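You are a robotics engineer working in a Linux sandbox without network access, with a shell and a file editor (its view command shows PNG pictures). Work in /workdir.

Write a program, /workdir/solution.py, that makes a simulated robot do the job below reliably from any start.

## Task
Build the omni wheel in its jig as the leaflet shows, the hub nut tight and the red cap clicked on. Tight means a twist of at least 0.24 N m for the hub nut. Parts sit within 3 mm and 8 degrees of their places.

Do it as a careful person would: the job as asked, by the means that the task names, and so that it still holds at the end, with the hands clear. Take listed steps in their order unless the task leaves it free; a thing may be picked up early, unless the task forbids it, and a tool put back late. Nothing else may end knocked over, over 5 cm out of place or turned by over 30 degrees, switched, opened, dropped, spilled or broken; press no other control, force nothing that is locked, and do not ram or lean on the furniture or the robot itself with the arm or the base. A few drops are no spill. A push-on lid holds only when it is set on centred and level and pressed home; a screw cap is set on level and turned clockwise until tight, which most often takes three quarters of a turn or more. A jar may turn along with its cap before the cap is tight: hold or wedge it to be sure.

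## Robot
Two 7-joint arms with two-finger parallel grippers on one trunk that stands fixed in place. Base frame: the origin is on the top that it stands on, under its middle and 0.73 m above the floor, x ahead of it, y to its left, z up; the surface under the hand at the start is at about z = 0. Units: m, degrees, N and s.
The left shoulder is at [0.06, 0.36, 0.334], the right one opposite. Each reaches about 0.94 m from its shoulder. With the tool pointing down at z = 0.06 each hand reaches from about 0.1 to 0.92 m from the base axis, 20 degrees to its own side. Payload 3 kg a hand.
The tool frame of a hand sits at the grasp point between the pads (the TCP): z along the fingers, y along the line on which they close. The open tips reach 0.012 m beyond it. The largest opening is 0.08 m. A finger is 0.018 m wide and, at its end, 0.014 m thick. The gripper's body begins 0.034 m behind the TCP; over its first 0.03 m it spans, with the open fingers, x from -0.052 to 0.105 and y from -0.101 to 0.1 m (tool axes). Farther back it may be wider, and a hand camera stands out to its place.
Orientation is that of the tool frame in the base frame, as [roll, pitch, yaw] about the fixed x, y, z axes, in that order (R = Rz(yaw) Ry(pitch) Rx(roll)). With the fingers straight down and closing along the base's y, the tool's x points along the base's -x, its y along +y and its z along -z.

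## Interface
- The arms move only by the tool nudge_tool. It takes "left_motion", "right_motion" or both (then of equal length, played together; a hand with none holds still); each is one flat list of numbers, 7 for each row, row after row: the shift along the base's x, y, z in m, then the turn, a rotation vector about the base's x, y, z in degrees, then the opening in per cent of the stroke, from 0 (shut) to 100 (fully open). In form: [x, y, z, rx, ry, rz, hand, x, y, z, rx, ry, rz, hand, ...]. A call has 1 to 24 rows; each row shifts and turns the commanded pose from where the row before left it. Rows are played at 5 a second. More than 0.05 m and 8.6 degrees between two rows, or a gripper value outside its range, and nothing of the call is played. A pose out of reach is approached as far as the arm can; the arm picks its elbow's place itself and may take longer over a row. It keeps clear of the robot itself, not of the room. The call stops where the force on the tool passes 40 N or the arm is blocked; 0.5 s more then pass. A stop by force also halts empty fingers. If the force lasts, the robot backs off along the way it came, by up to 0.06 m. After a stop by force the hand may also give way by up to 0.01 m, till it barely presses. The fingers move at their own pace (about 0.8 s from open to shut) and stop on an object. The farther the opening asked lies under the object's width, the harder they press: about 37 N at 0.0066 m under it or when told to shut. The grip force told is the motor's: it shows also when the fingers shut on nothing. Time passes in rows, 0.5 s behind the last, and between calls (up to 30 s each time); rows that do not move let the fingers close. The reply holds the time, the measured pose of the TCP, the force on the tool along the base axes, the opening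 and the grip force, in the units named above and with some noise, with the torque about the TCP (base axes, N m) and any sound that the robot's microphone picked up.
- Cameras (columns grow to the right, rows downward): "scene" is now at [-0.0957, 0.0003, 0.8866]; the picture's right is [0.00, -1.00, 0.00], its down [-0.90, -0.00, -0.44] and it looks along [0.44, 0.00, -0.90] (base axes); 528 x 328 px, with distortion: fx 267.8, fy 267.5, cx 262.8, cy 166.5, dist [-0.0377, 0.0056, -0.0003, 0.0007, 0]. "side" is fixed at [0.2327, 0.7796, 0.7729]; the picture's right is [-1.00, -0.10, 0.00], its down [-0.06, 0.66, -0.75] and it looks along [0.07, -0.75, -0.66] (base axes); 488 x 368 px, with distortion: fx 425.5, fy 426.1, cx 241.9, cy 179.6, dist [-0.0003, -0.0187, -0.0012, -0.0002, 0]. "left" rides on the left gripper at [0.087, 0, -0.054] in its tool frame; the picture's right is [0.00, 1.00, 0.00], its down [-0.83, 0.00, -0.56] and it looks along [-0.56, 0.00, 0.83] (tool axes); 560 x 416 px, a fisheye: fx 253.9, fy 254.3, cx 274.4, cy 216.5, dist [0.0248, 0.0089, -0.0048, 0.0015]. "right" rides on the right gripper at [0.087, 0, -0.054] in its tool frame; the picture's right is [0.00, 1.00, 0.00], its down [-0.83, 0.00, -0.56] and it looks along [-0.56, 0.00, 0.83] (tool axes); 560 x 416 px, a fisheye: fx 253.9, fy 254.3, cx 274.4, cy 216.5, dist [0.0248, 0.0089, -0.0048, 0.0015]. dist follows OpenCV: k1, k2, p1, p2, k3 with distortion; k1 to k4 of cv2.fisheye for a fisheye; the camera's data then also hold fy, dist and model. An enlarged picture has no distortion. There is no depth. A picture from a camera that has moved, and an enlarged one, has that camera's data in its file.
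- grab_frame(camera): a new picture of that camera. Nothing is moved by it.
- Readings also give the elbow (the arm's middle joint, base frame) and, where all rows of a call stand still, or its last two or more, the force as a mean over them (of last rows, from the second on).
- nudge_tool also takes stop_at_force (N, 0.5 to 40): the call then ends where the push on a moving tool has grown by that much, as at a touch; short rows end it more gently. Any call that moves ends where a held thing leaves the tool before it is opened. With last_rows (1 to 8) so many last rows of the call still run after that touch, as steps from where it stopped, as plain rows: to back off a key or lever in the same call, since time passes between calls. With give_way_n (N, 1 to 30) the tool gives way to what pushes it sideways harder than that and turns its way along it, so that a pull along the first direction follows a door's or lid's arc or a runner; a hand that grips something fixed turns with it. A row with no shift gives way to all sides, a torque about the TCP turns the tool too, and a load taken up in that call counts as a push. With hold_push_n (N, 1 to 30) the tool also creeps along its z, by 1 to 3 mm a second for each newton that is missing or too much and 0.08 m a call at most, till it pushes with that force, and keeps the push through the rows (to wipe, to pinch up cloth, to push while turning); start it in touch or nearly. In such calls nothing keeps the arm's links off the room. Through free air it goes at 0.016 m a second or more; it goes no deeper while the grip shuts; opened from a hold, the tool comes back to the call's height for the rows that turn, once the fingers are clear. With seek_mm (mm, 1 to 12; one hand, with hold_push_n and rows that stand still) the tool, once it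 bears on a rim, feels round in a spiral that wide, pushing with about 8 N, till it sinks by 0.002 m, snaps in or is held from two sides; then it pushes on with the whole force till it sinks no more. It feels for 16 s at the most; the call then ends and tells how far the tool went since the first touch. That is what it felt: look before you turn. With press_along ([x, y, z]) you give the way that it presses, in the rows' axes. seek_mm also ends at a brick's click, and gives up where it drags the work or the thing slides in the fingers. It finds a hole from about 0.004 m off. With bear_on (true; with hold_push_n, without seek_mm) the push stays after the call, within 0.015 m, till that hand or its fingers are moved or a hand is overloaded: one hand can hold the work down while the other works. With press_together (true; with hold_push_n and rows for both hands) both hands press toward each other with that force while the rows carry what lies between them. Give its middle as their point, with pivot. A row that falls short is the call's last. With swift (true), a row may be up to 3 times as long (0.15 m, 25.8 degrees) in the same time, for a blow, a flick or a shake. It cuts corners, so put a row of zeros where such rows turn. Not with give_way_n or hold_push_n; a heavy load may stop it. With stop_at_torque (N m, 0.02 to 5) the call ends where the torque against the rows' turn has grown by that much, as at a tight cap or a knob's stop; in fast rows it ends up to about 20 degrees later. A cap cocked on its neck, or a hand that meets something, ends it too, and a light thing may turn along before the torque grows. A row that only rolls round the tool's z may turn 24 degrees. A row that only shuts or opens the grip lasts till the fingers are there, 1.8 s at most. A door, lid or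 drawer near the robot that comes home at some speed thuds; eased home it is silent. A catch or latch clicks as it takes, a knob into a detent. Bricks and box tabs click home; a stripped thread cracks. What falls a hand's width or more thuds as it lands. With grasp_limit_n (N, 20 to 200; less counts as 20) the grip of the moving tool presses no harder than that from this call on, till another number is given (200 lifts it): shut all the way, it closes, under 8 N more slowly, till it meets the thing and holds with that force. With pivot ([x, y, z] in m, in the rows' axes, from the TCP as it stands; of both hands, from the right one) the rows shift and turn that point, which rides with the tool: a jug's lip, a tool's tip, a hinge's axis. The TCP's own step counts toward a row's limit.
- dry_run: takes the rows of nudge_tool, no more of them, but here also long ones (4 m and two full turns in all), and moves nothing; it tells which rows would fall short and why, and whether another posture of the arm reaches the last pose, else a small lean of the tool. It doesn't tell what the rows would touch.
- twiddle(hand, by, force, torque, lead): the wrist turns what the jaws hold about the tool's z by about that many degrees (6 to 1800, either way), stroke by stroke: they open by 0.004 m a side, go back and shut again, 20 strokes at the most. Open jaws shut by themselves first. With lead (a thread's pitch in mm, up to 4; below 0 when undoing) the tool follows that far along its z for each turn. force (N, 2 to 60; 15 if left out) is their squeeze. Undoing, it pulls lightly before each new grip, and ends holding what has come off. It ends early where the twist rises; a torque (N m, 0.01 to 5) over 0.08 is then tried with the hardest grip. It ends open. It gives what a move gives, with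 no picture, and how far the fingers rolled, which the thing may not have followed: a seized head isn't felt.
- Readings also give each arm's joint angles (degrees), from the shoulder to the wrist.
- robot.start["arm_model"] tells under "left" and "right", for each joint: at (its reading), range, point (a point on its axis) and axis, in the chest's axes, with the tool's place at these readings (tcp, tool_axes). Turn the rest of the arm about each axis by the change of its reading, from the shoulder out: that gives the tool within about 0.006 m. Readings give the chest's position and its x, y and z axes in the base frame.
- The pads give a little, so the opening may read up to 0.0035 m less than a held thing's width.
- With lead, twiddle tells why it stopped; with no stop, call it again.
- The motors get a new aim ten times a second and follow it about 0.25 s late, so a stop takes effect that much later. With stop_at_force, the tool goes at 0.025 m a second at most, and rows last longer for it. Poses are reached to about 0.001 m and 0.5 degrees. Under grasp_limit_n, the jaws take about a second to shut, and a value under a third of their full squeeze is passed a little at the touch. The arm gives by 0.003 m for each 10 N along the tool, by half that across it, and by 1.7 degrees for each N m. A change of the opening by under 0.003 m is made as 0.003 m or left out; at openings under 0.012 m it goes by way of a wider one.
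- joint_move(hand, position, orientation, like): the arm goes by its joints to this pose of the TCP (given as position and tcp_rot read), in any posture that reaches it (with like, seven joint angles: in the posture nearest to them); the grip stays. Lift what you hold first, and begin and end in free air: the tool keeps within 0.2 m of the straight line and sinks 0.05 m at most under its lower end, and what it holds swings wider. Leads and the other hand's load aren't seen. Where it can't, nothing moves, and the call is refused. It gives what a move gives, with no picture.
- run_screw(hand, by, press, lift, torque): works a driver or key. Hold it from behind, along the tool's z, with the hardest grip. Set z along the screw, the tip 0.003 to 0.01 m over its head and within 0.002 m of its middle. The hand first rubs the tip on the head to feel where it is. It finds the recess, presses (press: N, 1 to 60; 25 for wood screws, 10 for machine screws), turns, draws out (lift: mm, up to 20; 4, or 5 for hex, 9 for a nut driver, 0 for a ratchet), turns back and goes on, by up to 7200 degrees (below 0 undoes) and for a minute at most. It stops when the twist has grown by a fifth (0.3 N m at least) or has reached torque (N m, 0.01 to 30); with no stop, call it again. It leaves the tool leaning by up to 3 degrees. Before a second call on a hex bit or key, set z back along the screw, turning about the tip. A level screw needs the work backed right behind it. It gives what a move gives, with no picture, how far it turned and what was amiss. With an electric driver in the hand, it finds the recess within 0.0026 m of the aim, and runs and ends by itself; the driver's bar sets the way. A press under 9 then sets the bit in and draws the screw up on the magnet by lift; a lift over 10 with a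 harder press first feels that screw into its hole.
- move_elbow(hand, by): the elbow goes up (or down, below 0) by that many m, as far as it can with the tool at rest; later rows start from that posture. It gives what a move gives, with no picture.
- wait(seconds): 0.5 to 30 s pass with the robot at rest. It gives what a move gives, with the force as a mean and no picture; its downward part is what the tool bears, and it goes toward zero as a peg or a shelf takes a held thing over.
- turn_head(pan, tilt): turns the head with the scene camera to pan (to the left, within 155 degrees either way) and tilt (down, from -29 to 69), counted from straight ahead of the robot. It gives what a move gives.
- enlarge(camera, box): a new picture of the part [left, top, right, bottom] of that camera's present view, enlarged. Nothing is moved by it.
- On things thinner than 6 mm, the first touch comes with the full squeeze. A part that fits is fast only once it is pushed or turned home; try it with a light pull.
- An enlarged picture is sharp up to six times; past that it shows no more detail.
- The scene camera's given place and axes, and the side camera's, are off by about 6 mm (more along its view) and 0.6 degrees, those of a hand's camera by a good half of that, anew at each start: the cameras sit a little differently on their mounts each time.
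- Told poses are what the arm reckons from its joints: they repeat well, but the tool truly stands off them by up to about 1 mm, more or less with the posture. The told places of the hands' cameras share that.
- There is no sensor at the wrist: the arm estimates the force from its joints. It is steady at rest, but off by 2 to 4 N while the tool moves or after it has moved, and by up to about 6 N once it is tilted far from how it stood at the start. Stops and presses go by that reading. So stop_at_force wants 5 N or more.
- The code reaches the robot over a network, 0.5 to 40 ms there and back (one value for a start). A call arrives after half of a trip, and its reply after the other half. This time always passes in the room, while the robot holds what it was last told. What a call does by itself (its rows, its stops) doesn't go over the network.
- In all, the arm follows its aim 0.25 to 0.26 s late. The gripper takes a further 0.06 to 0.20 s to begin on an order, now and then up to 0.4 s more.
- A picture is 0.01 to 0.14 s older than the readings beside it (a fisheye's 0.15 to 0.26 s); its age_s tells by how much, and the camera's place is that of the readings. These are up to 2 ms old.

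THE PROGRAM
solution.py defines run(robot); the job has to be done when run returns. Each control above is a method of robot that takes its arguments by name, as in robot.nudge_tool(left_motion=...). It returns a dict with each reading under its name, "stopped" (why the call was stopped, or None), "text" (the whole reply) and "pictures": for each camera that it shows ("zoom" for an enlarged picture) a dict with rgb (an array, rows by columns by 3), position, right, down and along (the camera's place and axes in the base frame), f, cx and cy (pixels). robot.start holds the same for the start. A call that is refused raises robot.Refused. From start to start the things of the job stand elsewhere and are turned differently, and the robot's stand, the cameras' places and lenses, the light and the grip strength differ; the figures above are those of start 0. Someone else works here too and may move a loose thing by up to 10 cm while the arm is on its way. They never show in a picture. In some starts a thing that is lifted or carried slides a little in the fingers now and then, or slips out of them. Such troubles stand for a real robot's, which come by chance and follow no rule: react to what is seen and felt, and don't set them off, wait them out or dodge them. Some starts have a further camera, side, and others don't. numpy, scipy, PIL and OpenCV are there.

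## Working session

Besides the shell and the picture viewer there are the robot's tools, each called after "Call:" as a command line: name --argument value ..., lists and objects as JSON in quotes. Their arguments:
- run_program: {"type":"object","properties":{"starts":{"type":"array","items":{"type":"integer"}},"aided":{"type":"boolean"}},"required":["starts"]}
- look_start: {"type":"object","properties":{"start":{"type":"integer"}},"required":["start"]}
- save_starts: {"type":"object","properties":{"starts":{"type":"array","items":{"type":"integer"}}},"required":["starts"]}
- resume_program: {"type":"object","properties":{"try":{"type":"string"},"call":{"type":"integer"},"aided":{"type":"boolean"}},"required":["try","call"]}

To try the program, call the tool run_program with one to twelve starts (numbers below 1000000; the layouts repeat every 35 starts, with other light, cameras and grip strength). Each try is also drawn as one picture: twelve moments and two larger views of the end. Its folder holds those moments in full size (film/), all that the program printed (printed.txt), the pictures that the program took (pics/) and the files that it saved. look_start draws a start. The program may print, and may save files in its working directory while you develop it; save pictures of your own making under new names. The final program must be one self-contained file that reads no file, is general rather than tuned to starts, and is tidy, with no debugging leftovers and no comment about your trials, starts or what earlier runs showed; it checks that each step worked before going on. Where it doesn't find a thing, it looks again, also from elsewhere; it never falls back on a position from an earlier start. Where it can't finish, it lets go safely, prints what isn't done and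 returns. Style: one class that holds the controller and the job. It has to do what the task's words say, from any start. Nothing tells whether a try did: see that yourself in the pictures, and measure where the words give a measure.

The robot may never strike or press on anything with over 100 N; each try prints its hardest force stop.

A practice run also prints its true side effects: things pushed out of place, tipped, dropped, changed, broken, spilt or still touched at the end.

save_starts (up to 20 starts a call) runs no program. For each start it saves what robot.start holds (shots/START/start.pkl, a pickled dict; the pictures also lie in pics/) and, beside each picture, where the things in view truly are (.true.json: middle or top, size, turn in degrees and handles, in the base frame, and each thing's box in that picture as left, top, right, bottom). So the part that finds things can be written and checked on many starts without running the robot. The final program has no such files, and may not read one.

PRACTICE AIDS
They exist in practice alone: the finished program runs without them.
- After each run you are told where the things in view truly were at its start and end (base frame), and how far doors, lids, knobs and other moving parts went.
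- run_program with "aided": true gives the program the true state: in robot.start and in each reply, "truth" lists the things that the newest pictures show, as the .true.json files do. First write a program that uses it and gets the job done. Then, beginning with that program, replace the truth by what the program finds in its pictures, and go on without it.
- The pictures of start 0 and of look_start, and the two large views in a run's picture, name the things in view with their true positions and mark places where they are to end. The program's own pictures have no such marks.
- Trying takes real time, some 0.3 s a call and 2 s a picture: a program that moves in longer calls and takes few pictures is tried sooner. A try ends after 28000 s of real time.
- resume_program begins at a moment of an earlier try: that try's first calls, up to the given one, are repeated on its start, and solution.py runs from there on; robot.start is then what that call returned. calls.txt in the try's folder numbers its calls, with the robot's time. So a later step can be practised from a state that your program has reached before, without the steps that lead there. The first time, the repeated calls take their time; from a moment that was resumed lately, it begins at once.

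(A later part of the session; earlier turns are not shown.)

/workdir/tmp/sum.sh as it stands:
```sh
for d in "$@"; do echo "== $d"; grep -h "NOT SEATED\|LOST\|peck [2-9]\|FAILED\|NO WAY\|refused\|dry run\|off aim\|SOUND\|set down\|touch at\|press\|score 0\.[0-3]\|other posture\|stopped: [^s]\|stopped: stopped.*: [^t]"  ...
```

```bash
cd /workdir; bash tmp/sum.sh runs/036_start* | grep -v "touch at\|SOUND heard: snap\|twist at the wrist\|dry run\| press \|other posture" | cut -c1-150; python3 tmp/pk.py 36 | cut -c1-200; grep -h twists runs/036_start253/log.txt runs/036_start251/log.txt runs/036_start247/log.txt | cut -c1-250; grep -h " gap " runs/036_start253/log.txt | tail -2
```

```text
== runs/036_start247
 312.0      refused left [66.1 -27 -3.5 135.3 0.4 89.4 19] [86.2 23.6 8.6 130.7 -7.8 26.1 19] it found no way there; nothing moved
 313.1      refused left [67.4 -1.1 3.6 136.6 1.8 47.2 27.1] [82.7 19 12.2 131.2 -7.8 30.4 19] it found no way there; nothing moved
 313.1      refused left [67.4 -1.1 3.6 136.6 1.8 47.2 27.1] [82.7 19 12.2 131.2 -7.8 30.4 19] it found no way there; nothing moved
 314.8      refused left [62.8 12 -0.6 140.1 -4.7 7.8 27.8] [86.2 23.6 8.6 130.7 -7.8 26.1 19] it found no way there; nothing moved
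 314.8      refused left [62.8 12 -0.6 140.1 -4.7 7.8 27.8] [82.7 19 12.2 131.2 -7.8 30.4 19] it found no way there; nothing moved
 317.6      refused left [61 -6.9 3.5 141.6 -8.6 42.1 6.3] [86.2 23.6 8.6 130.7 -7.8 26.1 19] it found no way there; nothing moved
 318.7      refused left [62.6 -1.2 8.4 136.7 1.8 47.1 26.9] [86.2 23.6 8.6 130.7 -7.8 26.1 19] it found no way there; nothing moved
 319.9      refused left [58.1 10.6 6 134.7 11.7 45.4 28.7] [86.2 23.6 8.6 130.7 -7.8 26.1 19] it found no way there; nothing moved
 322.9      refused left [67.9 1 19.5 136.4 9.9 62.3 24.7] [86.2 23.6 8.6 130.7 -7.8 26.1 19] it found no way there; nothing moved
 322.9      NO WAY left [67.9 1 19.5 136.4 9.9 62.3 24.7] [86.2 23.6 8.6 130.7 -7.8 26.1 19]
 344.5 set down yellow carrier (180.0 -120.0 0.0 | 0.0 0.0 0.0) [67.7 15.5 10 145.7 -8.1 19.2 -140] 1.03
== runs/036_start248
 326.6    peck 2 height 9.82 err [-0.2 0.5] [2.4 1 -0.3]
 470.8      refused left [42.9 43.6 29.9 106.6 -31.9 6.6 -181.9] [54.5 32.5 18 111 -32.9 35.5 -111.5] it found no way there; nothing moved
 587.5 set down nut (180.0 -160.0 0.0 | 0.0 0.0 0.0) [47 26.1 26.7 140.3 -0.3 -0.5 -35] 0.34
== runs/036_start249
 162.9    peck 2 height 8.38 err [-0.1 1.1] [1.4 2.8 -2.2]
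 167.2    peck 3 height 8.85 err [0.7 -0.5] [2.1 1 0.9]
 171.3    peck 4 height 8.35 err [0.4 1.3] [1.8 0.5 -0.2]
 175.5    peck 5 height 8.92 err [-0.7 0.1] [3.1 1.6 1.1]
 179.7    peck 6 height 9.64 err [1.9 -0.5] [2.8 1.9 1.5]
 184.7    peck 7 height 1.51 err [-0.1 2] [0.8 2 1.6]
== runs/036_start251
 307.4 NOT SEATED
 596.0 set down nut (160.0 -160.0 0.0 | 0.0 0.0 0.0) [73.9 13 -0 151.2 -14 71.3 -4.6] 0.94
== runs/036_start253
 304.0      refused right [0.1 -45.1 0.1 125.1 -0.1 99.9 0.1] [83.9 12 8.2 131.6 -2.8 36.6 -20] it found no way there; nothing moved
 305.1      refused right [70.5 5.5 6.2 129.5 -2 45.4 -17.2] [83.9 12 8.2 131.6 -2.8 36.6 -20] it found no way there; nothing moved
 305.1      refused right [70.5 5.5 6.2 129.5 -2 45.4 -17.2] [83.9 12 8.2 131.6 -2.8 36.6 -20] it found no way there; nothing moved
 305.1      refused right [70.5 5.5 6.2 129.5 -2 45.4 -17.2] [83.9 12 8.2 131.6 -2.8 36.6 -20] it found no way there; nothing moved
 305.1      refused right [70.5 5.5 6.2 129.5 -2 45.4 -17.2] [83.9 12 8.2 131.6 -2.8 36.6 -20] it found no way there; nothing moved
 308.2      refused right [57.6 -8.9 -0.4 158 -11.2 59.3 -8.2] [88.8 23.1 3.1 131.2 -2.8 25.7 -20] it found no way there; nothing moved
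 310.1      refused right [83.8 6.5 -0.4 137.5 -2.5 43.4 -18.8] [88.8 23.1 3.1 131.2 -2.8 25.7 -20] it found no way there; nothing moved
 310.1      refused right [83.8 6.5 -0.4 137.5 -2.5 43.4 -18.8] [83.9 12 8.2 131.6 -2.8 36.6 -20] it found no way there; nothing moved
 310.1      refused right [83.8 6.5 -0.4 137.5 -2.5 43.4 -18.8] [87.4 18.3 4.5 131.8 -2.8 30 -20] it found no way there; nothing moved
 310.1      NO WAY right [83.8 6.5 -0.4 137.5 -2.5 43.4 -18.8] [88.8 23.1 3.1 131.2 -2.8 25.7 -20]
 310.1      refused right [83.8 6.5 -0.4 137.5 -2.5 43.4 -18.8] [86 15 6 131.8 -2.8 33.3 70] it found no way there; nothing moved
 312.1      refused right [86.5 2.5 1.4 132.5 -1.8 48.8 25] [86 15 6 131.8 -2.8 33.3 70] it found no way there; nothing moved
 312.1      refused right [86.5 2.5 1.4 132.5 -1.8 48.8 25] [83.9 12 8.2 131.6 -2.8 36.6 70] it found no way there; nothing moved
 312.1      refused right [86.5 2.5 1.4 132.5 -1.8 48.8 25] [83.9 12 8.2 131.6 -2.8 36.6 70] it found no way there; nothing moved
 312.1      refused right [86.5 2.5 1.4 132.5 -1.8 48.8 25] [83.9 12 8.2 131.6 -2.8 36.6 70] it found no way there; nothing moved
 313.9      refused right [71.1 18.9 -4.8 128.9 -12.9 56.1 55.3] [86 15 6 131.8 -2.8 33.3 70] it found no way there; nothing moved
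 315.3      refused right [84.7 2.7 -8.2 131.3 -3 61.2 68.9] [86 15 6 131.8 -2.8 33.3 70] it found no way there; nothing moved
 317.1      refused right [87.6 2.5 0.3 132.5 -1.8 48.9 25] [86 15 6 131.8 -2.8 33.3 70] it found no way there; nothing moved
 317.1      refused right [87.6 2.5 0.3 132.5 -1.8 48.9 25] [83.9 12 8.2 131.6 -2.8 36.6 70] it found no way there; nothing moved
 317.1      NO WAY right [87.6 2.5 0.3 132.5 -1.8 48.9 25] [86 15 6 131.8 -2.8 33.3 70]
 322.6      refused right [53.3 -9.1 4 133.3 -24.3 69.1 0.4] [86 15 6 131.8 -2.8 33.3 -110] it found no way there; nothing moved
 322.6      refused right [62.4 3 12.4 132.6 -14.1 51.3 -54.4] [83.9 12 8.2 131.6 -2.8 36.6 -110] it found no way there; nothing moved
 322.6      refused right [62.4 3 12.4 132.6 -14.1 51.3 -54.4] [83.9 12 8.2 131.6 -2.8 36.6 -110] it found no way there; nothing moved
 324.6      refused right [58.3 0 12.2 134.4 23.7 48 -107] [86 15 6 131.8 -2.8 33.3 -110] it found no way there; nothing moved
 326.6      refused right [46.1 -4.2 4.3 137.8 3.6 57.1 -56.9] [86 15 6 131.8 -2.8 33.3 -110] it found no way there; nothing moved
 328.3      refused right [76.3 3.8 9.2 142.6 11.2 51.5 -76.7] [83.9 12 8.2 131.6 -2.8 36.6 -110] it found no way there; nothing moved
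 328.3      refused right [76.3 3.8 9.2 142.6 11.2 51.5 -76.7] [83.9 12 8.2 131.6 -2.8 36.6 -110] it found no way there; nothing moved
 329.3      refused right [76.1 2.1 9.3 142.5 11.3 53.3 -76.6] [83.9 12 8.2 131.6 -2.8 36.6 -110] it found no way there; nothing moved
 330.4      refused right [85.1 6.8 3.7 136.8 4.9 45.5 -93.9] [86 15 6 131.8 -2.8 33.3 -110] it found no way there; nothing moved
 330.4      NO WAY right [85.1 6.8 3.7 136.8 4.9 45.5 -93.9] [86 15 6 131.8 -2.8 33.3 -110]
 332.6      off aim (61.7 108.1 220.0 | 171.1 4.0 -1.6) (62.1 107.8 205.3 | 171.2 4.0 -1.6) grees)
 337.1      refused right [84.4 1.5 4.2 135.5 4.9 51.9 -93.4] [106 22.5 -17 134.3 15.4 24.9 97] it found no way there; nothing moved
 338.6      refused right [98.7 16.2 -10.2 134.9 10.3 31.5 67.9] [106 22.5 -17 134.3 15.4 24.9 97] it found no way there; nothing moved
 339.7      refused right [104.5 16.8 -16 134.6 12 31 83] [106 22.5 -17 134.3 15.4 24.9 97] it found no way there; nothing moved
 340.9      refused right [107.7 17.2 -19.4 134.9 11.1 29.5 100.2] [106 22.5 -17 134.3 15.4 24.9 97] it found no way there; nothing moved
 341.7      refused right [105.3 17 -17.1 134.9 9.7 29.3 101.1] [106 22.5 -17 134.3 15.4 24.9 97] it found no way there; nothing moved
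 342.5      refused right [105.3 17.1 -17.1 134.7 9.7 29.4 101.2] [106 22.5 -17 134.3 15.4 24.9 97] it found no way there; nothing moved
 343.4      refused right [106.1 10.3 -18.6 134.7 5.2 35.8 104.3] [106 22.5 -17 134.3 15.4 24.9 97] it found no way there; nothing moved
 343.4      refused right [106.1 10.3 -18.6 134.7 5.2 35.8 104.3] [104.1 22.5 -12.6 133.4 14.2 17.9 112.2] it found no way there; nothing moved
 344.4      refused right [104.3 16.9 -16.2 135 9.1 29.3 101.4] [106 22.5 -17 134.3 15.4 24.9 97] it found no way there; nothing moved
 344.4      NO WAY right [104.3 16.9 -16.2 135 9.1 29.3 101.4] [106 22.5 -17 134.3 15.4 24.9 97]
 359.6 set down yellow carrier (180.0 120.0 0.0 | 0.0 0.0 0.0) [56.1 31 15.4 115.1 0.8 53 25] 0.48
 386.2    see hub (280.1 -51.0 8.1 | 0.3 0.1 -90.7) off [-0.2 0.1 -0 0.1 -0.1 0] score 0.37 cover 0.50
 498.6      refused left [50.1 9.4 15.9 141.4 -5.3 29.7 -65.5] [57.6 30.4 19.9 105.5 5.4 30 -44] it found no way there; nothing moved
 499.9      refused left [56.3 27.6 21.3 104.9 4.8 33.5 -43] [57.6 30.4 19.9 105.5 5.4 30 -44] it found no way there; nothing moved
 500.6      refused left [56.2 27.6 21.3 104.9 4.8 33.3 -43.1] [57.6 30.4 19.9 105.5 5.4 30 -44] it found no way there; nothing moved
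 501.4      refused left [56.3 27.5 21.3 105 4.8 33.3 -43] [57.6 30.4 19.9 105.5 5.4 30 -44] it found no way there; nothing moved
 502.9      refused left [56.2 27.6 21.3 104.9 4.8 33.3 -43.1] [57.6 30.4 19.9 105.5 5.4 30 -44] it found no way there; nothing moved
 503.6      refused left [56.2 27.6 21.3 104.9 4.8 33.3 -43.1] [57.6 30.4 19.9 105.5 5.4 30 -44] it found no way there; nothing moved
 504.4      refused left [56.2 27.6 21.3 104.9 4.8 33.4 -43.2] [57.6 30.4 19.9 105.5 5.4 30 -44] it found no way there; nothing moved
 505.1      refused left [56.2 27.6 21.3 104.9 4.8 33.4 -43.1] [57.6 30.4 19.9 105.5 5.4 30 -44] it found no way there; nothing moved
 505.9      refused left [56.2 27.6 21.3 104.9 4.8 33.4 -43.1] [57.6 30.4 19.9 105.5 5.4 30 -44] it found no way there; nothing moved
 505.9      NO WAY left [56.2 27.6 21.3 104.9 4.8 33.4 -43.1] [57.6 30.4 19.9 105.5 5.4 30 -44]
 825.3      refused right [-3.6 14.9 -39.4 152.1 -149 -18.9 48.2] [15.8 6.9 -26.3 154.7 -99.3 -2.8 50.6] it found no way there; nothing moved
== runs/036_start256
 352.7 set down yellow carrier (300.0 400.0 0.0 | 0.0 0.0 0.0) [-35.6 13.8 11.4 147.8 14 62.1 10] 0.85
 850.0 set down cap (480.0 -80.0 0.0 | 0.0 0.0 0.0) [29.2 26.8 4.2 120.6 -1 52.7 -176] 0.25
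== runs/036_start257
 143.5 set down blue carrier (320.0 80.0 0.0 | 0.0 0.0 45.0) [60.3 27.2 -0 123.4 -21.7 71.6 -14.9] 0.55
 387.9    see yellow carrier (276.0 569.3 0.3 | -0.0 0.0 -4.2) off [-4 0.7 -0.1 -0 0 -0.5] score 0.15 cover 1.00
 395.4    see yellow carrier (274.0 568.2 0.4 | 0.0 -0.0 88.8) off [-0.5 5.9 -0 0 -0 2.4] score 0.15 cover 1.00
 439.8 set down yellow carrier (300.0 400.0 0.0 | 0.0 0.0 0.0) [-18.3 0.6 0.7 164.1 16.2 34.2 12.4] 0.85
 476.6      stopped: (298.7 369.7 108.5 | -179.9 0.0 -104.8) stopped (right hand): the held thing left the tool; the commanded pose is now the measure
 476.6 LOST yellow carrier (298.7 369.7 108.5 | -179.9 0.0 -104.8)
 682.3      stopped: (485.2 610.9 74.1 | -180.0 0.0 -149.2) stopped in row 3 (left hand): the held thing left the tool; the commanded pose is now the 
 682.3 LOST yellow cover (485.2 610.9 74.1 | -180.0 0.0 -149.2)
 700.2 set down yellow cover (300.0 400.0 0.0 | 0.0 0.0 0.0) [-42.4 17.9 34.9 146.7 150.5 -21 -116] 2.11
 712.3      refused left [-27.2 -17 -0.7 148.1 15.9 31.5 -2.6] [-42.4 17.9 34.9 146.7 150.5 -21 -116] it found no way there; nothing moved
== runs/036_start261
 115.2    peck 2 height 0.04 err [-0.2 0.1] [-1.2 1.3 1.5]
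 310.7    peck 2 height 10.89 err [-0.6 0.2] [-0.7 0.7 1.6]
 498.2 set down roller 6 (334.5 -351.0 18.8 | -0.2 0.2 89.6) [66.8 56.7 3.2 67.6 -3.4 55.6 -110] 0.50
== runs/036_start262
 139.4    see blue carrier (143.2 89.0 0.2 | 0.0 0.1 104.8) off [-1.6 -1.3 0.1 -0 -0 -1.1] score 0.16 cover 0.92
 143.5    see blue carrier (154.0 98.9 0.1 | -0.1 0.0 11.3) off [14.4 4.9 0.1 0 -0 -4.5] score 0.12 cover 1.00
 260.7    peck 2 height 0.56 err [-0.8 1.1] [-2.7 -1.2 4.9]
 363.3 NOT SEATED
== runs/036_start267
 345.8    peck 2 height 11.98 err [-1.1 0.2] [-0.5 -0.6 0.3]
 376.2    see hub (329.6 -150.4 7.9 | 0.0 0.0 90.0) off [-0.6 0.4 -0.2 0.1 -0.2 -0] score 0.38 cover 0.50
 563.3    peck 2 height 0.02 err [-0.4 0.3] [0.1 2 3.1]
 592.0 set down nut (180.0 -160.0 0.0 | 0.0 0.0 0.0) [60.2 12.5 15.2 152.8 -28.1 70.8 -5] 0.77
 852.8 set down cap (180.0 -160.0 0.0 | 0.0 0.0 0.0) [57.7 29.3 16.1 118.9 7.6 47.8 37] 0.59
== runs/036_start275
 103.4    peck 2 height 6.45 err [-0.6 -0.1] [-1 -2.8 -2]
 108.0    peck 3 height -0.28 err [-0.5 -0.6] [-1.1 -0.3 -0.8]
== runs/036_start279
 336.2    see hub (330.7 -1.5 8.4 | -0.0 -0.0 1.2) off [0.3 -1.5 0.2 -0 0 0] score 0.37 cover 0.51
 349.1    peck 2 height 33.18 err [0.6 0.5] [1.2 -2.6 1.4]
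 356.1    peck 3 height 0.67 err [0.2 -1] [-0.8 -1 2.7]
hub 12 pecks [(1, 8), (2, 1), (3, 1), (4, 1), (8, 1)] base off sd [0.33 0.41 0.25 0.07 0.07 0.17] score [0.62 0.63 0.76]
blue carrier 12 pecks [(1, 12)] base off sd [0.78 0.26 0.11 0.17 0.14 0.  ] score [0.52  0.554 0.6  ]
roller 96 pecks [(1, 95), (3, 1)] base off sd [0.6  0.64 0.21 0.07 0.07 0.36] score [0.67 0.82 0.86]
blue cover 12 pecks [(1, 9), (3, 3)] base off sd [0.55 0.32 0.13 0.04 0.06 0.66] score [0.81  0.811 0.83 ]
yellow carrier 12 pecks [(1, 10), (2, 1), (4, 1)] base off sd [0.72 0.69 0.1  0.06 0.09 0.  ] score [0.37  0.371 0.415]
yellow cover 12 pecks [(1, 9), (2, 2), (3, 1)] base off sd [0.42 0.59 0.2  0.04 0.04 0.25] score [0.77  0.792 0.85 ]
nut 12 pecks [(1, 12)] base off sd [0.68 0.52 0.05 0.   0.04 0.  ] score [0.41  0.451 0.515]
cap 12 pecks [(1, 12)] base off sd [0.36 0.34 0.21 0.07 0.06 0.  ] score [0.7   0.702 0.77 ]
hub 036_start249 lean 35 load ('1 0.3 -1.3 -0 -0.8 -0.1', '0.59', '0.92') base ('0.4 -1 -0.1 -0 -0 -0.3', '0.76', '0.60') 8
hub 036_start275 lean 0 load ('-0 0.4 0.3 0.2 0 0.2', '0.77', '1.00') base ('0.3 0.4 0.3 0.1 -0.1 0', '0.82', '0.84') 4
yellow carrier 036_start279 lean 0 load ('0.6 0.4 -0.7 -0.1 0.1 0.1', '0.84', '0.82') base ('0.3 -1.5 0.2 -0 0 0', '0.37', '0.51') 4
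 802.8       twists 0.09 [-3 12 11 6 11 17 17 19 19 26 22 16 21 20 23 18 19 22 16 10 -4 -8 15 32 33 29 28 26 28 17 10 9 9 8 -4 -10 -6 -6 -3 23 34 24 18 23 27]
 844.2       twists 0.06 [0 3 12 17 24 14 18 26 28 33 26 21 43 28 29 18 29 22 23 16 6 19 14 -1 3 -4 22 35 36 22 29 19 25 11 4 10 21 15 6 -1 -10 1 32 31 34]
 788.9       twists 0.02 [-3 7 13 8 21 26 36 33 17 8 9 17 3 1 -3 -3 19 28 42 41 43 43 44 33 36 25 20 20 17 15 21 13 7 4 -4 -3 15 33 31 31 22 5 11 5 17]
 588.5    gap 35.30 21.40
 822.9    gap 24.80 22.30
```

```bash
cd /workdir && ls && ls tmp | head -50 && wc -l src/*.py && cat build.py
```

```text
build.py
dev
old
pics
runs
shots
solution.py
src
start0
tmp
a.png
all.sh
all1.txt
b.png
c.png
c1.py
cal.pkl
cal.py
cap.py
d.png
d1.py
d2.py
disc.py
ds.py
e.py
e1.py
e2.py
e3.py
f0.txt
f1.txt
f_job_016.py
fake.py
g.py
geo1.py
geo2.py
geo3.py
geo4.py
geo5.py
geo6.py
h1.py
h10.py
h2.py
h3.py
h4.py
h5.py
h6.py
h7.py
h8.py
h9.py
hb.py
home.pkl
home.py
hue.py
jg.py
lay.py
layouts.pkl
lk.py
m.jpg
m0.png
m1.png
   93 src/a_geom.py
  209 src/b_shapes.py
  265 src/c_vision.py
  123 src/d_arm.py
  120 src/e_parts.py
  946 src/f_job.py
 1756 total
import sys,glob,re
src='\n\n'.join(open(f).read().rstrip('\n')+'\n' for f in sorted(glob.glob('/workdir/src/[a-z]_*.py')))
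if 'final' in sys.argv:
    src='\n'.join(l for l in src.split('\n') if not l.endswith('#DBG'))
    src=re.sub(r'\n{3,}(?= )','\n\n',src); src=re.sub(r'\n{4,}','\n\n\n',src)
open('/workdir/solution.py','w').write(src); compile(src,'solution.py','exec'); print(len(src.split('\n')),'lines')
```

```bash
cd /workdir && cat src/f_job.py
```

```text
# ------------------------------------------------------------------ the job

class WheelBuilder:
    """Finds the parts and puts them together in the jig, each with the hand that reaches it best.
    A setback raises RuntimeError and is tried anew; TimeoutError tells that all tries are used up."""

    def __init__(self, robot):
        self.robot, self.state, self.settled = robot, robot.start, True
        self.random = np.random.default_rng(0)
        self.things, self.to_do = make_things(), make_steps()
        self.scene_error = pose()
        self.barred, self.table, self.rack_may_move = [], None, True
        self.clicks, self.twist, self.leaflet_berth = 0, 0.0, 15 * MM
        self.arms = {}
        import os, json; self.drops = json.load(open("/workdir/tmp/drop.json")) if os.path.exists("/workdir/tmp/drop.json") else {}  #DBG
        if robot.start["time"] > 0: return  #DBG
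        for hand in HANDS:
            lens = robot.start["pictures"][hand]
            self.arms[hand] = Record(lens=lens, mount=inverse(self.tool(hand)) @ told_camera(lens), twist=np.zeros(6),
                                     aim=self.tool(hand), opening=STROKE, load=None, trail=[])

    def log(self, *words):  #DBG
        def show(w):  #DBG
            if isinstance(w, np.ndarray) and w.shape == (4, 4):  #DBG
                e = Rotation.from_matrix(w[:3, :3]).as_euler("xyz", degrees=True)  #DBG
                return "(%.1f %.1f %.1f | %.1f %.1f %.1f)" % (*(w[:3, 3] / MM), *e)  #DBG
            if isinstance(w, np.ndarray):  #DBG
                return "[" + " ".join(("%.1f" % x).replace(".0", "") for x in w.ravel()) + "]"  #DBG
            return "%.2f" % w if isinstance(w, (float, np.floating)) else str(w)  #DBG
        with open("log.txt", "a") as f:  #DBG
            print("%6.1f" % self.state["time"], *map(show, words), file=f)  #DBG

    def dump(self, k):  #DBG
        import pickle  #DBG
        self.act("wait", seconds=0.5); import resource; self.log("dump", k, "rss", resource.getrusage(0).ru_maxrss >> 10)  #DBG
        pickle.dump(dict(k=k, arms=self.arms, scene_error=self.scene_error, ground=self.table, twist=self.twist, things={t.name: (t.pose, t.slot, t.fixed) for t in self.things.values()}), open("state_%.1f.pkl" % self.state["time"], "wb"))  #DBG

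    def resume(self):  #DBG
        import pickle, glob  #DBG
        if self.arms: return 0  #DBG
        d = pickle.load(open(sorted(glob.glob("/workdir/runs/*/state_%.1f.pkl" % self.state["time"]))[-1], "rb"))  #DBG
        self.arms, self.scene_error, self.table = d["arms"], d["scene_error"], d["ground"]  #DBG
        for n, (p, s, f) in d["things"].items(): t = self.things[n]; t.pose, t.slot, t.fixed, t.belief = p, s if s is None else min(SLOTS, key=lambda x: apart(x, s)), f, 1  #DBG
        self.twist = d.get("twist", 0)  #DBG
        for hand in HANDS: self.arms[hand].aim = self.tool(hand); self.arms[hand].trail = getattr(self.arms[hand], "trail", [])  #DBG
        for n in self.drops.get("astray", []): self.things[n].astray = True  #DBG
        return d["k"] or 1e-9 and -1  #DBG

    def sketch(self, picture, shape, place, others, name):  #DBG
        self.count = getattr(self, "count", 0) + 1  #DBG
        im = np.clip(picture.lens["rgb"][:, :, ::-1] * (120 / max(np.median(picture.lens["rgb"]), 60)), 0, 255).astype(np.uint8).copy()  #DBG
        for p in edges_in(picture, shape, place, others)[0][::2]:  #DBG
            cv2.circle(im, tuple(np.rint(p * 8).astype(int).tolist()), 8, (0, 255, 0), -1, cv2.LINE_AA, 3)  #DBG
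        cv2.imwrite("v%03d_%d_%s.jpg" % (self.count, self.state["time"], name.replace(" ", "_")), im)  #DBG

    # -------------------------------------------------------------- readings and moves

    def tool(self, hand):
        axes = Rotation.from_euler("xyz", self.state[hand + "_tcp_rot"], degrees=True)
        return frame(self.state[hand + "_position"], axes.as_matrix())

    def joints(self, hand):
        return np.array(self.state[hand + "_joint angles"])

    def gap(self, hand):
        return self.state[hand + "_finger_gap"]

    def act(self, control, **arguments):
        """Calls one of the robot's controls; tells whether it ran to its end."""
        self.state, self.settled = getattr(self.robot, control)(**arguments), False
        self.clicks += any(sound in str(self.state.get("heard")) for sound in ("snap", "click"))
        if self.state["stopped"]:  #DBG
            self.log("     stopped:", *[self.tool(h) for h in HANDS if "left the tool" in self.state["stopped"] and self.arms[h].load], str(self.state["stopped"]).replace("the force on the tool changed by as much as was asked; the commanded pose now lies on the row's line, as far along as the tool got", "touch")[:200])  #DBG
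        for text in self.state["text"].split("\n"):  #DBG
            if "sound" in text or "heard" in text:  #DBG
                self.log("     SOUND", text, self.state.get("heard"))  #DBG
        return not self.state["stopped"]

    def settle(self):
        if not self.settled:
            self.act("wait", seconds=0.5)
            self.settled = True

    def rows_to(self, hand, goal, pitch):
        arm = self.arms[hand]
        shift = goal[:3, 3] - arm.aim[:3, 3]
        turn = Rotation.from_matrix(goal[:3, :3] @ arm.aim[:3, :3].T).as_rotvec(degrees=True)
        count = int(max(np.linalg.norm(shift) / pitch, np.linalg.norm(turn) / 6)) + 1
        return np.tile(np.r_[shift / count, turn / count, 100 * arm.opening / STROKE], (count, 1))

    def can_glide(self, hand, goal):
        text = self.robot.dry_run(**{hand + "_motion": self.rows_to(hand, goal, 0.02).ravel().tolist()})["text"]
        if "every row is in reach" not in text:  #DBG
            self.log("     dry run:", text[:300])  #DBG
        return "every row is in reach" in text

    def glide(self, hand, goal, pitch=0.02, **options):
        """Moves the tool along a straight line; tells whether it got to the end."""
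        arm, rows = self.arms[hand], self.rows_to(hand, goal, pitch)
        done = all(self.act("nudge_tool", **{hand + "_motion": rows[k:k + 24].ravel().tolist()}, **options)
                   for k in range(0, len(rows), 24))
        here, way = self.tool(hand), unit(goal[:3, 3] - arm.aim[:3, 3])
        give = 0.4 * abs(self.state[hand + "_force"][2]) * done
        arm.aim = goal if done else frame(goal[:3, 3] + way * (way @ (here[:3, 3] - goal[:3, 3])), goal[:3, :3])
        if not is_within(arm.aim, here, spread(3, 3, 4 + give, 3, 3, 3)):
            self.log("     off aim", arm.aim, here, self.state["text"][-200:])  #DBG
            arm.aim, done = here, False
        return done

    def rise(self, hand, height, pitch=0.02):
        return self.glide(hand, raised(self.arms[hand].aim, height), pitch)

    def roll(self, hand, angle):
        """Turns the tool about its z till the arm's last joint stands at about this angle."""
        turn = (angle - self.joints(hand)[6]) * MIRROR[hand][1]
        for _ in range(3):
            self.glide(hand, self.arms[hand].aim @ pose(yaw=turn / 3))

    def set_fingers(self, hand, opening):
        self.arms[hand].opening = opening
        self.glide(hand, self.arms[hand].aim)

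    def swing(self, hand, joints):
        """Moves the joints straight to a posture, in pieces; tells whether they got there."""
        start = self.joints(hand)
        count = int(np.abs((joints - start) / [40, 30, 40, 30, 50, 50, 90]).max()) + 1
        for posture in np.linspace(start, joints, count + 1)[1:]:
            tool = forward(hand, posture)[0]
            try:
                done = self.act("joint_move", hand=hand, position=tool[:3, 3].tolist(), like=posture.tolist(),
                                orientation=Rotation.from_matrix(tool[:3, :3]).as_euler("xyz", degrees=True).tolist())
            except self.robot.Refused:
                import sys; self.log("     refused", hand, start, posture, sys.exc_info()[1])  #DBG
                return False
            self.arms[hand].aim = tool if done else self.tool(hand)
            if not done:
                self.check_load(hand)
                return False
        self.arms[hand].trail.append(start)
        if np.abs(self.joints(hand) - joints).max() > 10:  #DBG
            self.log("     other posture", hand, joints, self.joints(hand))  #DBG
        return True

    def follow_route(self, hand, joints):
        """Takes an arm to a posture by a clear way; tells whether it got there. Right beside the
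        robot's own body the hand goes straight up and down, as the joints cannot be swung there."""
        height, goal = self.clear_above(hand, self.joints(hand))[0], forward(hand, joints)[0]
        if height:
            self.rise(hand, height)
        height, joints = self.clear_above(hand, joints)
        for attempt in range(9):
            route = self.route(hand, joints, min(attempt, 4))
            if len(route) and all(self.swing(hand, posture) for posture in route):
                return not height or self.can_glide(hand, goal) and self.glide(hand, goal, stop_at_force=12)
        self.log("     NO WAY", hand, self.joints(hand), joints)  #DBG
        return False

    def park(self, hands=HANDS):
        for hand in hands:
            if np.abs(self.joints(hand) - PARKED).max() > 8 and not self.follow_route(hand, PARKED):
                raise RuntimeError(f"the {hand} arm cannot get out of the way")

    def travel(self, way):
        """Takes a hand to the start of a way, with the other one parked; tells whether it got there."""
        self.park([hand for hand in HANDS if hand != way.hand])
        arrived = self.follow_route(way.hand, way.joints)
        if not arrived:
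            self.barred.append((way.hand, way.tool))
        return arrived

    # -------------------------------------------------------------- keeping clear

    def known(self):
        return [thing for thing in self.things.values() if thing.pose is not None]

    def clearance(self, hand, joints, gap, near=None):
        """For each posture, the room that the arm has from the robot and from all else. When it is
        at work near some things, the fingers and their load may touch these and the table."""
        tool, centres = forward(hand, joints)
        load, tips = self.arms[hand].load, finger_balls(gap)
        if load is not None:
            tips = np.vstack([tips, np.insert(carry(load.pose, load.part.shape.points[::9]), 3, 0, axis=1)])
        balls = np.vstack([hand_balls(), tips])
        points = balls[:, :3] @ np.swapaxes(tool[:, :3, :3], 1, 2) + tool[:, None, :3, 3]
        own = [between_balls(points, balls[:, 3], centres[:, UPPER], RADII[UPPER]),
               (from_trunk(points) - balls[:, 3]).min(1), (from_trunk(centres[:, FAR]) - RADII[FAR]).min(1)]
        points, radii = np.concatenate([centres[:, OUTER], points], 1), np.r_[RADII[OUTER], balls[:, 3]]
        other = HANDS[hand == "left"]
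        other_tool, other_centres = forward(other, self.joints(other) if near is None else PARKED)
        own.append(between_balls(points, radii, np.vstack([other_centres, carry(other_tool, [[0, 0, -0.06]])]),
                                 np.r_[RADII, 0.11]) - 0.02)

        def least(distances, may_touch):
            return (distances - radii)[:, :-len(tips) if may_touch else None].min(1)

        room = [least(points[..., 2] - 0.02, False) if near is None else least(points[..., 2], True)]
        for thing in self.known():
            local = carry(inverse(thing.pose), points)
            if thing.name == "leaflet":
                berth = thing.shape.distance(local) - self.leaflet_berth
                room.append(least(np.minimum(berth, 0.26 - local[..., 1]), near))
            if (np.linalg.norm(local - thing.shape.middle, axis=-1) - radii).min() < thing.shape.radius + 0.03:
                room.append(least(thing.shape.distance(local), thing.name in (near or ())))
        return np.stack([np.min(own, 0), np.min(room, 0)], 1)

    def clear_above(self, hand, joints):
        """How far a hand has to rise from a posture to be well clear of the robot, and its posture there."""
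        heights = np.arange(5) * 0.03
        choice = np.array([posture_above(hand, joints, height) for height in heights])
        best = (np.minimum(self.clearance(hand, choice, self.gap(hand))[:, 0], 14 * MM) - heights / 30).argmax()
        return heights[best], choice[best]

    def route(self, hand, end, detour):
        """The shortest clear way to a posture by way of others, among them those that the arm came by.
        A detour shuns the plainest ways."""
        start, gap = self.joints(hand), self.gap(hand)
        nodes = [start, end, PARKED] + self.arms[hand].trail[-4:] * bool(detour)
        for posture in (start, end, (start + end) / 2):
            for level in (0.11, 0.16, 0.22, 0.3, 0.4):
                higher = posture_above(hand, posture, level - forward(hand, posture)[0][2, 3])
                if higher is not posture:
                    nodes.append(posture := higher)
        count = 25 * (1 + detour)
        mixes = self.random.dirichlet([0.7] * 3, count) @ nodes[:3] + self.random.normal(0, 15, (count, 7))
        mixes = np.clip(mixes, LOWEST + 5, HIGHEST - 5)
        x, y, z = forward(hand, mixes)[0][:, :3, 3].T
        nodes = np.vstack([nodes, mixes[(x < 0.68) & ((np.abs(y) < 0.5) | (z > 0.35))]])
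        clear = self.clearance(hand, nodes, gap)
        usable = (clear > (-4 * MM, 15 * MM)).all(1) | (np.arange(len(nodes)) < 3)
        nodes, clear = nodes[usable], clear[usable]
        lengths = np.linalg.norm((nodes[:, None] - nodes) * [1, 1, 1, 1, 0.6, 0.6, 0.3], axis=2) + 10
        lengths *= self.random.uniform(1, 1 + detour, lengths.shape)
        lengths[0, 1] *= not detour
        checked = set()
        while True:
            before, path = dijkstra(lengths, indices=0, return_predecessors=True)[1], [1]
            while path[0] > 0:
                path.insert(0, before[path[0]])
            if path[0] < 0:
                return []
            legs = [leg for leg in zip(path, path[1:]) if leg not in checked]
            if not legs:
                if len(path) > 2:  #DBG
                    self.log("     via", hand, *[forward(hand, nodes[k])[0] for k in path[1:-1]])  #DBG
                return nodes[path[1:]]
            a, b = legs[0]
            checked.add((a, b))
            along = np.linspace(nodes[a], nodes[b], int(lengths[a, b] / 2) + 2)
            need = np.minimum((5 * MM, 25 * MM), np.minimum(clear[a], clear[b]) - 2 * MM)
            if (self.clearance(hand, along, gap) < need).any():
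                lengths[a, b] = lengths[b, a] = 0

    def reach(self, hand, tool, lift=0.0, gap=STROKE, near=()):
        """The best posture from which a hand can go straight down by lift to a pose, or None."""
        if any(hand == other and is_within(tool, place, spread(*[10] * 6)) for other, place in self.barred):
            return None
        ends = []
        for place in (tool, raised(tool, lift)):
< truncated lines 259-662 >
...t.pose
        onward = np.array([least_cost([self.way_to_seat(other, part, grip, self.to_do[0]) for grip in part.grips])
                           for other in HANDS])
        for place, slot in self.free_places(part, origin[:3, 3]):
            near = self.touching(part, place)
            if way := self.best_way(hand, part, place, held_by, HOVER, near):
                grips, tolls = (part.grips[:1], onward - onward.min()) if is_upright(place) else (part.righters, 8)
                again = np.array([least_cost([self.best_way(other, part, place, grip, HOVER, near) for grip in grips])
                                  for other in HANDS])
                way.place, way.slot, way.cost = place, slot, max(way.cost - 1.5, (again + tolls).min())
                ways.append(way)
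                if way.cost < 2.5 or len(ways) > 40:
                    break
        if ways and part.pose is None: self.log("set down", part.name, cheapest(ways).place, cheapest(ways).joints, cheapest(ways).cost)  #DBG
        return cheapest(ways)

    def set_down(self, hand):
        """Lays the part in the hand in a free place."""
        load, part = self.arms[hand].load, self.arms[hand].load.part
        while (way := self.way_to_free_place(hand, part, load.grip)) and not self.travel(way):
            if not self.check_load(hand):
                return
        if way is None:
            raise RuntimeError(f"there is no free place for the {part.name}")
        place, slot = way.place, way.slot
        self.look_at_load(hand)
        if self.check_load(hand):
            if slot is None:
                place = nearest_likeness(part.shape, place, self.tool(hand) @ load.pose)
                self.glide(hand, raised(place, 20 * MM) @ inverse(load.pose), stop_at_force=9)
                self.glide(hand, raised(place, -5 * MM) @ inverse(load.pose), 2 * MM, stop_at_force=6)
            else:
                place = self.look_at_seat(hand, Record(base="rack", seat=slot))
                self.lower(hand, place, 0)
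        if self.check_load(hand):
            self.let_go(hand)
            part.pose, part.slot, part.moves = place, slot, part.moves + 1
        self.glide(hand, raised(way.tool, HOVER))

    # -------------------------------------------------------------- fitting

    def look_at_load(self, hand):
        """Measures how the part sits in the hand; tells whether it is there, as far as can be seen."""
        if not self.check_load(hand):
            return False
        load = self.arms[hand].load
        slide = 10 - 8.5 * np.abs(load.grip.pose[:3, 1]) ** 4
        seen = self.measure(hand, load.part, self.tool(hand) @ load.pose,
                            spread(*slide, 0, 12, 0), spread(*slide, 1, 12, 2))
        if seen.score > 0.5 and seen.cover > 0.3:
            load.pose = inverse(seen.picture.tool) @ seen.pose
        return seen.score > 0.5 or seen.cover <= 0.3

    def look_at_seat(self, hand, step):
        """Measures the thing that takes the part in the hand; returns the part's pose on it."""
        load, base = self.arms[hand].load, self.things[step.base]
        turn = 0 if base.name == "hub" else 2
        seen = self.measure(hand, base, base.pose, spread(3, 3, 0, 0, 0, turn), spread(2, 2, 0.3, 0.2, 0.2, turn))
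        if seen.score > 0.4:
            self.put(base, seen.pose)
        return nearest_likeness(load.part.shape, base.pose @ step.seat, self.tool(hand) @ load.pose)

    def lower(self, hand, seat, depth):
        """Feeds the part in the hand down to a height over its seat. Where it meets an edge, it pecks
        round the spot at which it sank deepest. Tells whether it got there."""
        load = self.arms[hand].load

        def height():
            return (self.tool(hand) @ load.pose)[2, 3] - seat[2, 3]

        self.glide(hand, raised(seat, height()) @ inverse(load.pose))
        self.glide(hand, raised(seat, load.part.entry + 3 * MM) @ inverse(load.pose), stop_at_force=9)
        target, centre, lowest, count, slack = seat, seat, np.inf, 0, load.part.slack
        for peck in range(14):
            self.glide(hand, raised(target, depth - 1.5 * MM) @ inverse(load.pose), 2 * MM, stop_at_force=7)
            self.log("   peck", peck, "height", height() / MM, "err", ((self.tool(hand) @ load.pose)[:2, 3] - seat[:2, 3]) / MM, np.array(self.state[hand + "_force"]))  #DBG
            if not self.check_load(hand) or height() > depth + slack and not self.look_at_load(hand):
                return False
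            if height() < depth + slack:
                return True
            if height() < lowest - 0.6 * MM:
                centre, lowest, count = target, height(), 0
            count += 1
            aside = 0.6 * np.sqrt(count) * spin(2, 137.5 * peck)[:2, 0]
            target = pose(*(aside * MM)) @ centre @ pose(yaw=0.8 * np.sin(2.1 * peck))
            self.rise(hand, 2 * MM)
            self.glide(hand, raised(target, height()) @ inverse(load.pose))
        return False

    def let_go(self, hand):
        arm = self.arms[hand]
        part = arm.load.part
        part.pose = self.tool(hand) @ arm.load.pose
        self.set_fingers(hand, arm.load.grip.opening)
        arm.load = None

    def bring_to_seat(self, hand, step):
        """Lowers the part in the hand onto its seat; returns that, or None if it does not get there."""
        load = self.arms[hand].load
        part, is_fastener = load.part, load.part.name in ("nut", "cap")
        way = self.way_to_seat(hand, part, load.grip, step)
        self.log("fit", part.name, hand, *([way.tool, way.joints, way.cost] if way else []))  #DBG
        if not (way and self.travel(way)):
            return None
        slip = spread(2, 2, 6, 3, 3, 9) if is_fastener else spread(8, 2, 12, 3, 8, 9)
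        for _ in range(3):
            if not (self.look_at_load(hand) and is_within(inverse(load.grip.pose), load.pose, slip)):
                return None
            seat = self.look_at_seat(hand, step)
            if self.lower(hand, seat, part.entry if is_fastener else part.let_go):
                return seat
            self.rise(hand, seat[2, 3] + part.hover - (self.tool(hand) @ load.pose)[2, 3])
        return None

    def push_home(self, hand, part, force, stir):
        """Presses on a part's highest point with the shut fingers, which stir round by so much."""
        top = max(carry(part.pose, part.tops), key=lambda point: point[2])
        near = [thing.name for thing in self.known() if thing.fixed] + [part.name]
        ways = [self.reach(hand, pose(*top, yaw) @ pose(z=12 * MM) @ DOWN, HOVER, 0, near) for yaw in range(0, 360, 15)]
        way = cheapest(ways)
        self.log("   push home", top / MM, way and way.tool)  #DBG
        if way and self.travel(way):
            self.set_fingers(hand, 0)
            self.glide(hand, raised(way.tool, 3 * MM), stop_at_force=9)
            ring = np.vstack([np.zeros((4, 3)), stir * spin(2, np.arange(0, 360, 30))[..., 0], np.zeros((2, 3))])
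            rows = np.pad(np.diff(ring, axis=0), ((0, 0), (0, 4)))
            self.act("nudge_tool", **{hand + "_motion": rows.ravel().tolist()}, hold_push_n=force)
            self.log("   pushed", self.tool(hand), np.array(self.state[hand + "_force"]))  #DBG
            self.arms[hand].aim = self.tool(hand)
            self.glide(hand, raised(way.tool, HOVER))
            self.set_fingers(hand, STROKE)

    def see_home(self, hand, part, seat, clicks):
        """Makes sure that a part sits in its seat, with a push if need be; tells whether it does.
        The cap should also have added to the clicks heard."""
        for attempt in range(4):
            seen = self.measure(hand, part, seat, spread(3, 3, 4, 0, 0, 4), spread(3, 3, 3, 3, 4, 4))
            if seen.score < 0.5:
                seen = self.measure(hand, part, raised(seat, part.entry / 2),
                                    spread(9, 9, 4 + part.entry / 2 / MM, 0, 0, 6), spread(9, 9, 30, 4, 4, 6))
            if seen.score < 0.4:
                break
            part.pose = seen.pose
            is_silent = part.name == "cap" and self.clicks == clicks and not attempt
            if is_within(seat, seen.pose, part.leeway) and not is_silent:
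                part.pose = pose(*seen.pose[:2, 3], seat[2, 3], yaw_of(seen.pose))
                return True
            self.log("NOT SEATED")  #DBG
            if attempt < 3:
                self.push_home(hand, part, *((30, 0) if part.name == "cap" else (7, (1.5 + 1.5 * attempt) * MM)))
        return False

    def fit_part(self, hand, step):
        """Sets the part in the hand on its seat; tells whether it is there."""
        load, clicks = self.arms[hand].load, self.clicks
        part, seat = load.part, self.bring_to_seat(hand, step)
        if seat is not None:
            goal = seat @ inverse(load.pose)
            if part.name == "nut":
                self.screw_on(hand, goal)
            else:
                if part.name == "cap":
                    self.glide(hand, raised(goal, -10 * MM), MM, stop_at_force=34)
                    self.log("   press", (self.tool(hand)[2, 3] - goal[2, 3]) / MM, np.array(self.state[hand + "_force"]))  #DBG
                    self.glide(hand, goal)
                self.let_go(hand)
            self.rise(hand, goal[2, 3] + part.let_go + 50 * MM - self.arms[hand].aim[2, 3])
        elif self.check_load(hand):
            self.set_down(hand)
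            return False
        else:
            seat = nearest_likeness(part.shape, self.things[step.base].pose @ step.seat, part.pose)
            if part.name == "nut" or apart(part.pose, seat) > 0.01:
                return False
            self.set_fingers(hand, load.grip.opening)
        part.fixed = self.see_home(hand, part, seat, clicks) and not (part.name == "nut" and self.twist < TIGHT_ENOUGH)
        part.astray = not part.fixed
        return part.fixed

    def turn_on(self, hand):
        """Turns the tool a little in the way that tightens; returns the twist that it feels."""
        self.glide(hand, self.arms[hand].aim @ pose(yaw=2))
        return self.state[hand + "_ft_torque"][2]

    def tighten(self, hand, wrist):
        """Turns the nut on with a hard grip, a little at a time, past this angle of the last joint;
        returns the highest twist that it bore."""
        opening, twists = self.arms[hand].opening, []
        self.roll(hand, np.clip(wrist, LOWEST[6] + 70, HIGHEST[6] - 70) - 50 * MIRROR[hand][1])
        idle = np.median([self.turn_on(hand) for _ in range(5)])
        self.set_fingers(hand, 0)
        while len(twists) < 45 and max(twists, default=0) < TIGHT:
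            twists.append(self.turn_on(hand) - idle)
        self.log("      twists", idle, np.rint(np.array(twists) * 100))  #DBG
        self.set_fingers(hand, opening)
        return max(twists)

    def screw_on(self, hand, goal):
        """Runs the nut down the stud, watching how far it has come, and tightens it."""
        arm, wrist = self.arms[hand], self.joints(hand)[6]
        nut, seat = arm.load.part, goal @ arm.load.pose
        self.glide(hand, raised(goal, nut.entry - 4 * MM), MM, stop_at_force=5)
        height = self.tool(hand)[2, 3] - goal[2, 3]
        self.log("   touch at", height / MM, np.array(self.state[hand + "_force"]))  #DBG
        centred = seat @ arm.load.grip.pose
        nut.pose, arm.opening, arm.load = seat, arm.load.grip.opening, None
        for _ in range(10):
            runs_freely = self.act("twiddle", hand=hand, by=720, force=20, torque=0.1, lead=1.5)
            arm.aim = self.tool(hand)
            self.log("   twiddle", arm.aim, self.state["fingers rolled"], self.state["strokes"], self.joints(hand))  #DBG
            expected = raised(seat, max(height - 2 * MM, 0))
            seen = self.measure(hand, nut, expected, spread(3, 3, 5), spread(3, 3, 5, 1, 1))
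            if seen.score < 0.3:
                return
            height = seen.pose[2, 3] - seat[2, 3]
            self.glide(hand, raised(nearest_likeness(nut.shape, centred, arm.aim), height))
            if not runs_freely and height < 1.5 * MM:
                self.twist = max(self.twist, self.tighten(hand, wrist))
                if self.twist >= TIGHT_ENOUGH:
                    return
        raise TimeoutError("the nut does not come tight")

    # -------------------------------------------------------------- the whole job

    def do_step(self, step):
        self.log("STEP", step.title)  #DBG
        for _ in range(25):
            way = self.choose(step)
            if not (way and self.pick(way)):
                continue
            if not way.is_final:
                self.set_down(way.hand)
            elif self.fit_part(way.hand, step):
                return
        raise TimeoutError(f"all tries with the {step.title} failed")

    def withdraw(self):
        """Lays down what the hands hold, if need be right where they are, and takes them out of the way."""
        for hand in filter(self.check_load, HANDS):
            with suppress(RuntimeError, self.robot.Refused):
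                self.set_down(hand)
            if self.check_load(hand):
                self.glide(hand, raised(self.arms[hand].aim, -self.tool(hand)[2, 3]), stop_at_force=6)
                self.arms[hand].load.part.astray = True
                self.let_go(hand)
                self.rise(hand, HOVER)
        self.park()

    def go_on(self):
        """Goes on with the job from where it stands."""
        first = self.resume()  #DBG
        if first: self.to_do = self.to_do[max(first, 0):]  #DBG
        if self.table is None:
            self.take_stock()
        while self.to_do:
            self.dump(15 - len(self.to_do))  #DBG
            if 15 - len(self.to_do) >= self.drops.get("until", 99): break  #DBG
            self.do_step(self.to_do[0])
            del self.to_do[0]

    def trouble_with(self, action):
        """Runs an action; prints and returns the trouble that ends it, if any does."""
        try:
            action()
        except (RuntimeError, TimeoutError, ValueError, self.robot.Refused) as trouble:
            import traceback; self.log("FAILED", trouble, traceback.format_exc())  #DBG
            print(f"Setback: {trouble}.")
            return trouble
        return None

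    def build(self):
        """Does the job; after a setback, the hands withdraw and start afresh, a little less shy of the leaflet."""
        for _ in range(4):
            troubles = [self.trouble_with(self.go_on), self.trouble_with(self.withdraw)]
            if not any(troubles) or isinstance(troubles[0], TimeoutError):
                break
            self.barred, self.leaflet_berth = [], 0.7 * self.leaflet_berth
        if self.to_do:
            print(f"Not done: {', '.join(step.title for step in self.to_do)}.")
        else:
            print(f"The wheel is built; the nut bore a twist of {self.twist:.2f} N m.")


def run(robot):
    WheelBuilder(robot).build()
```

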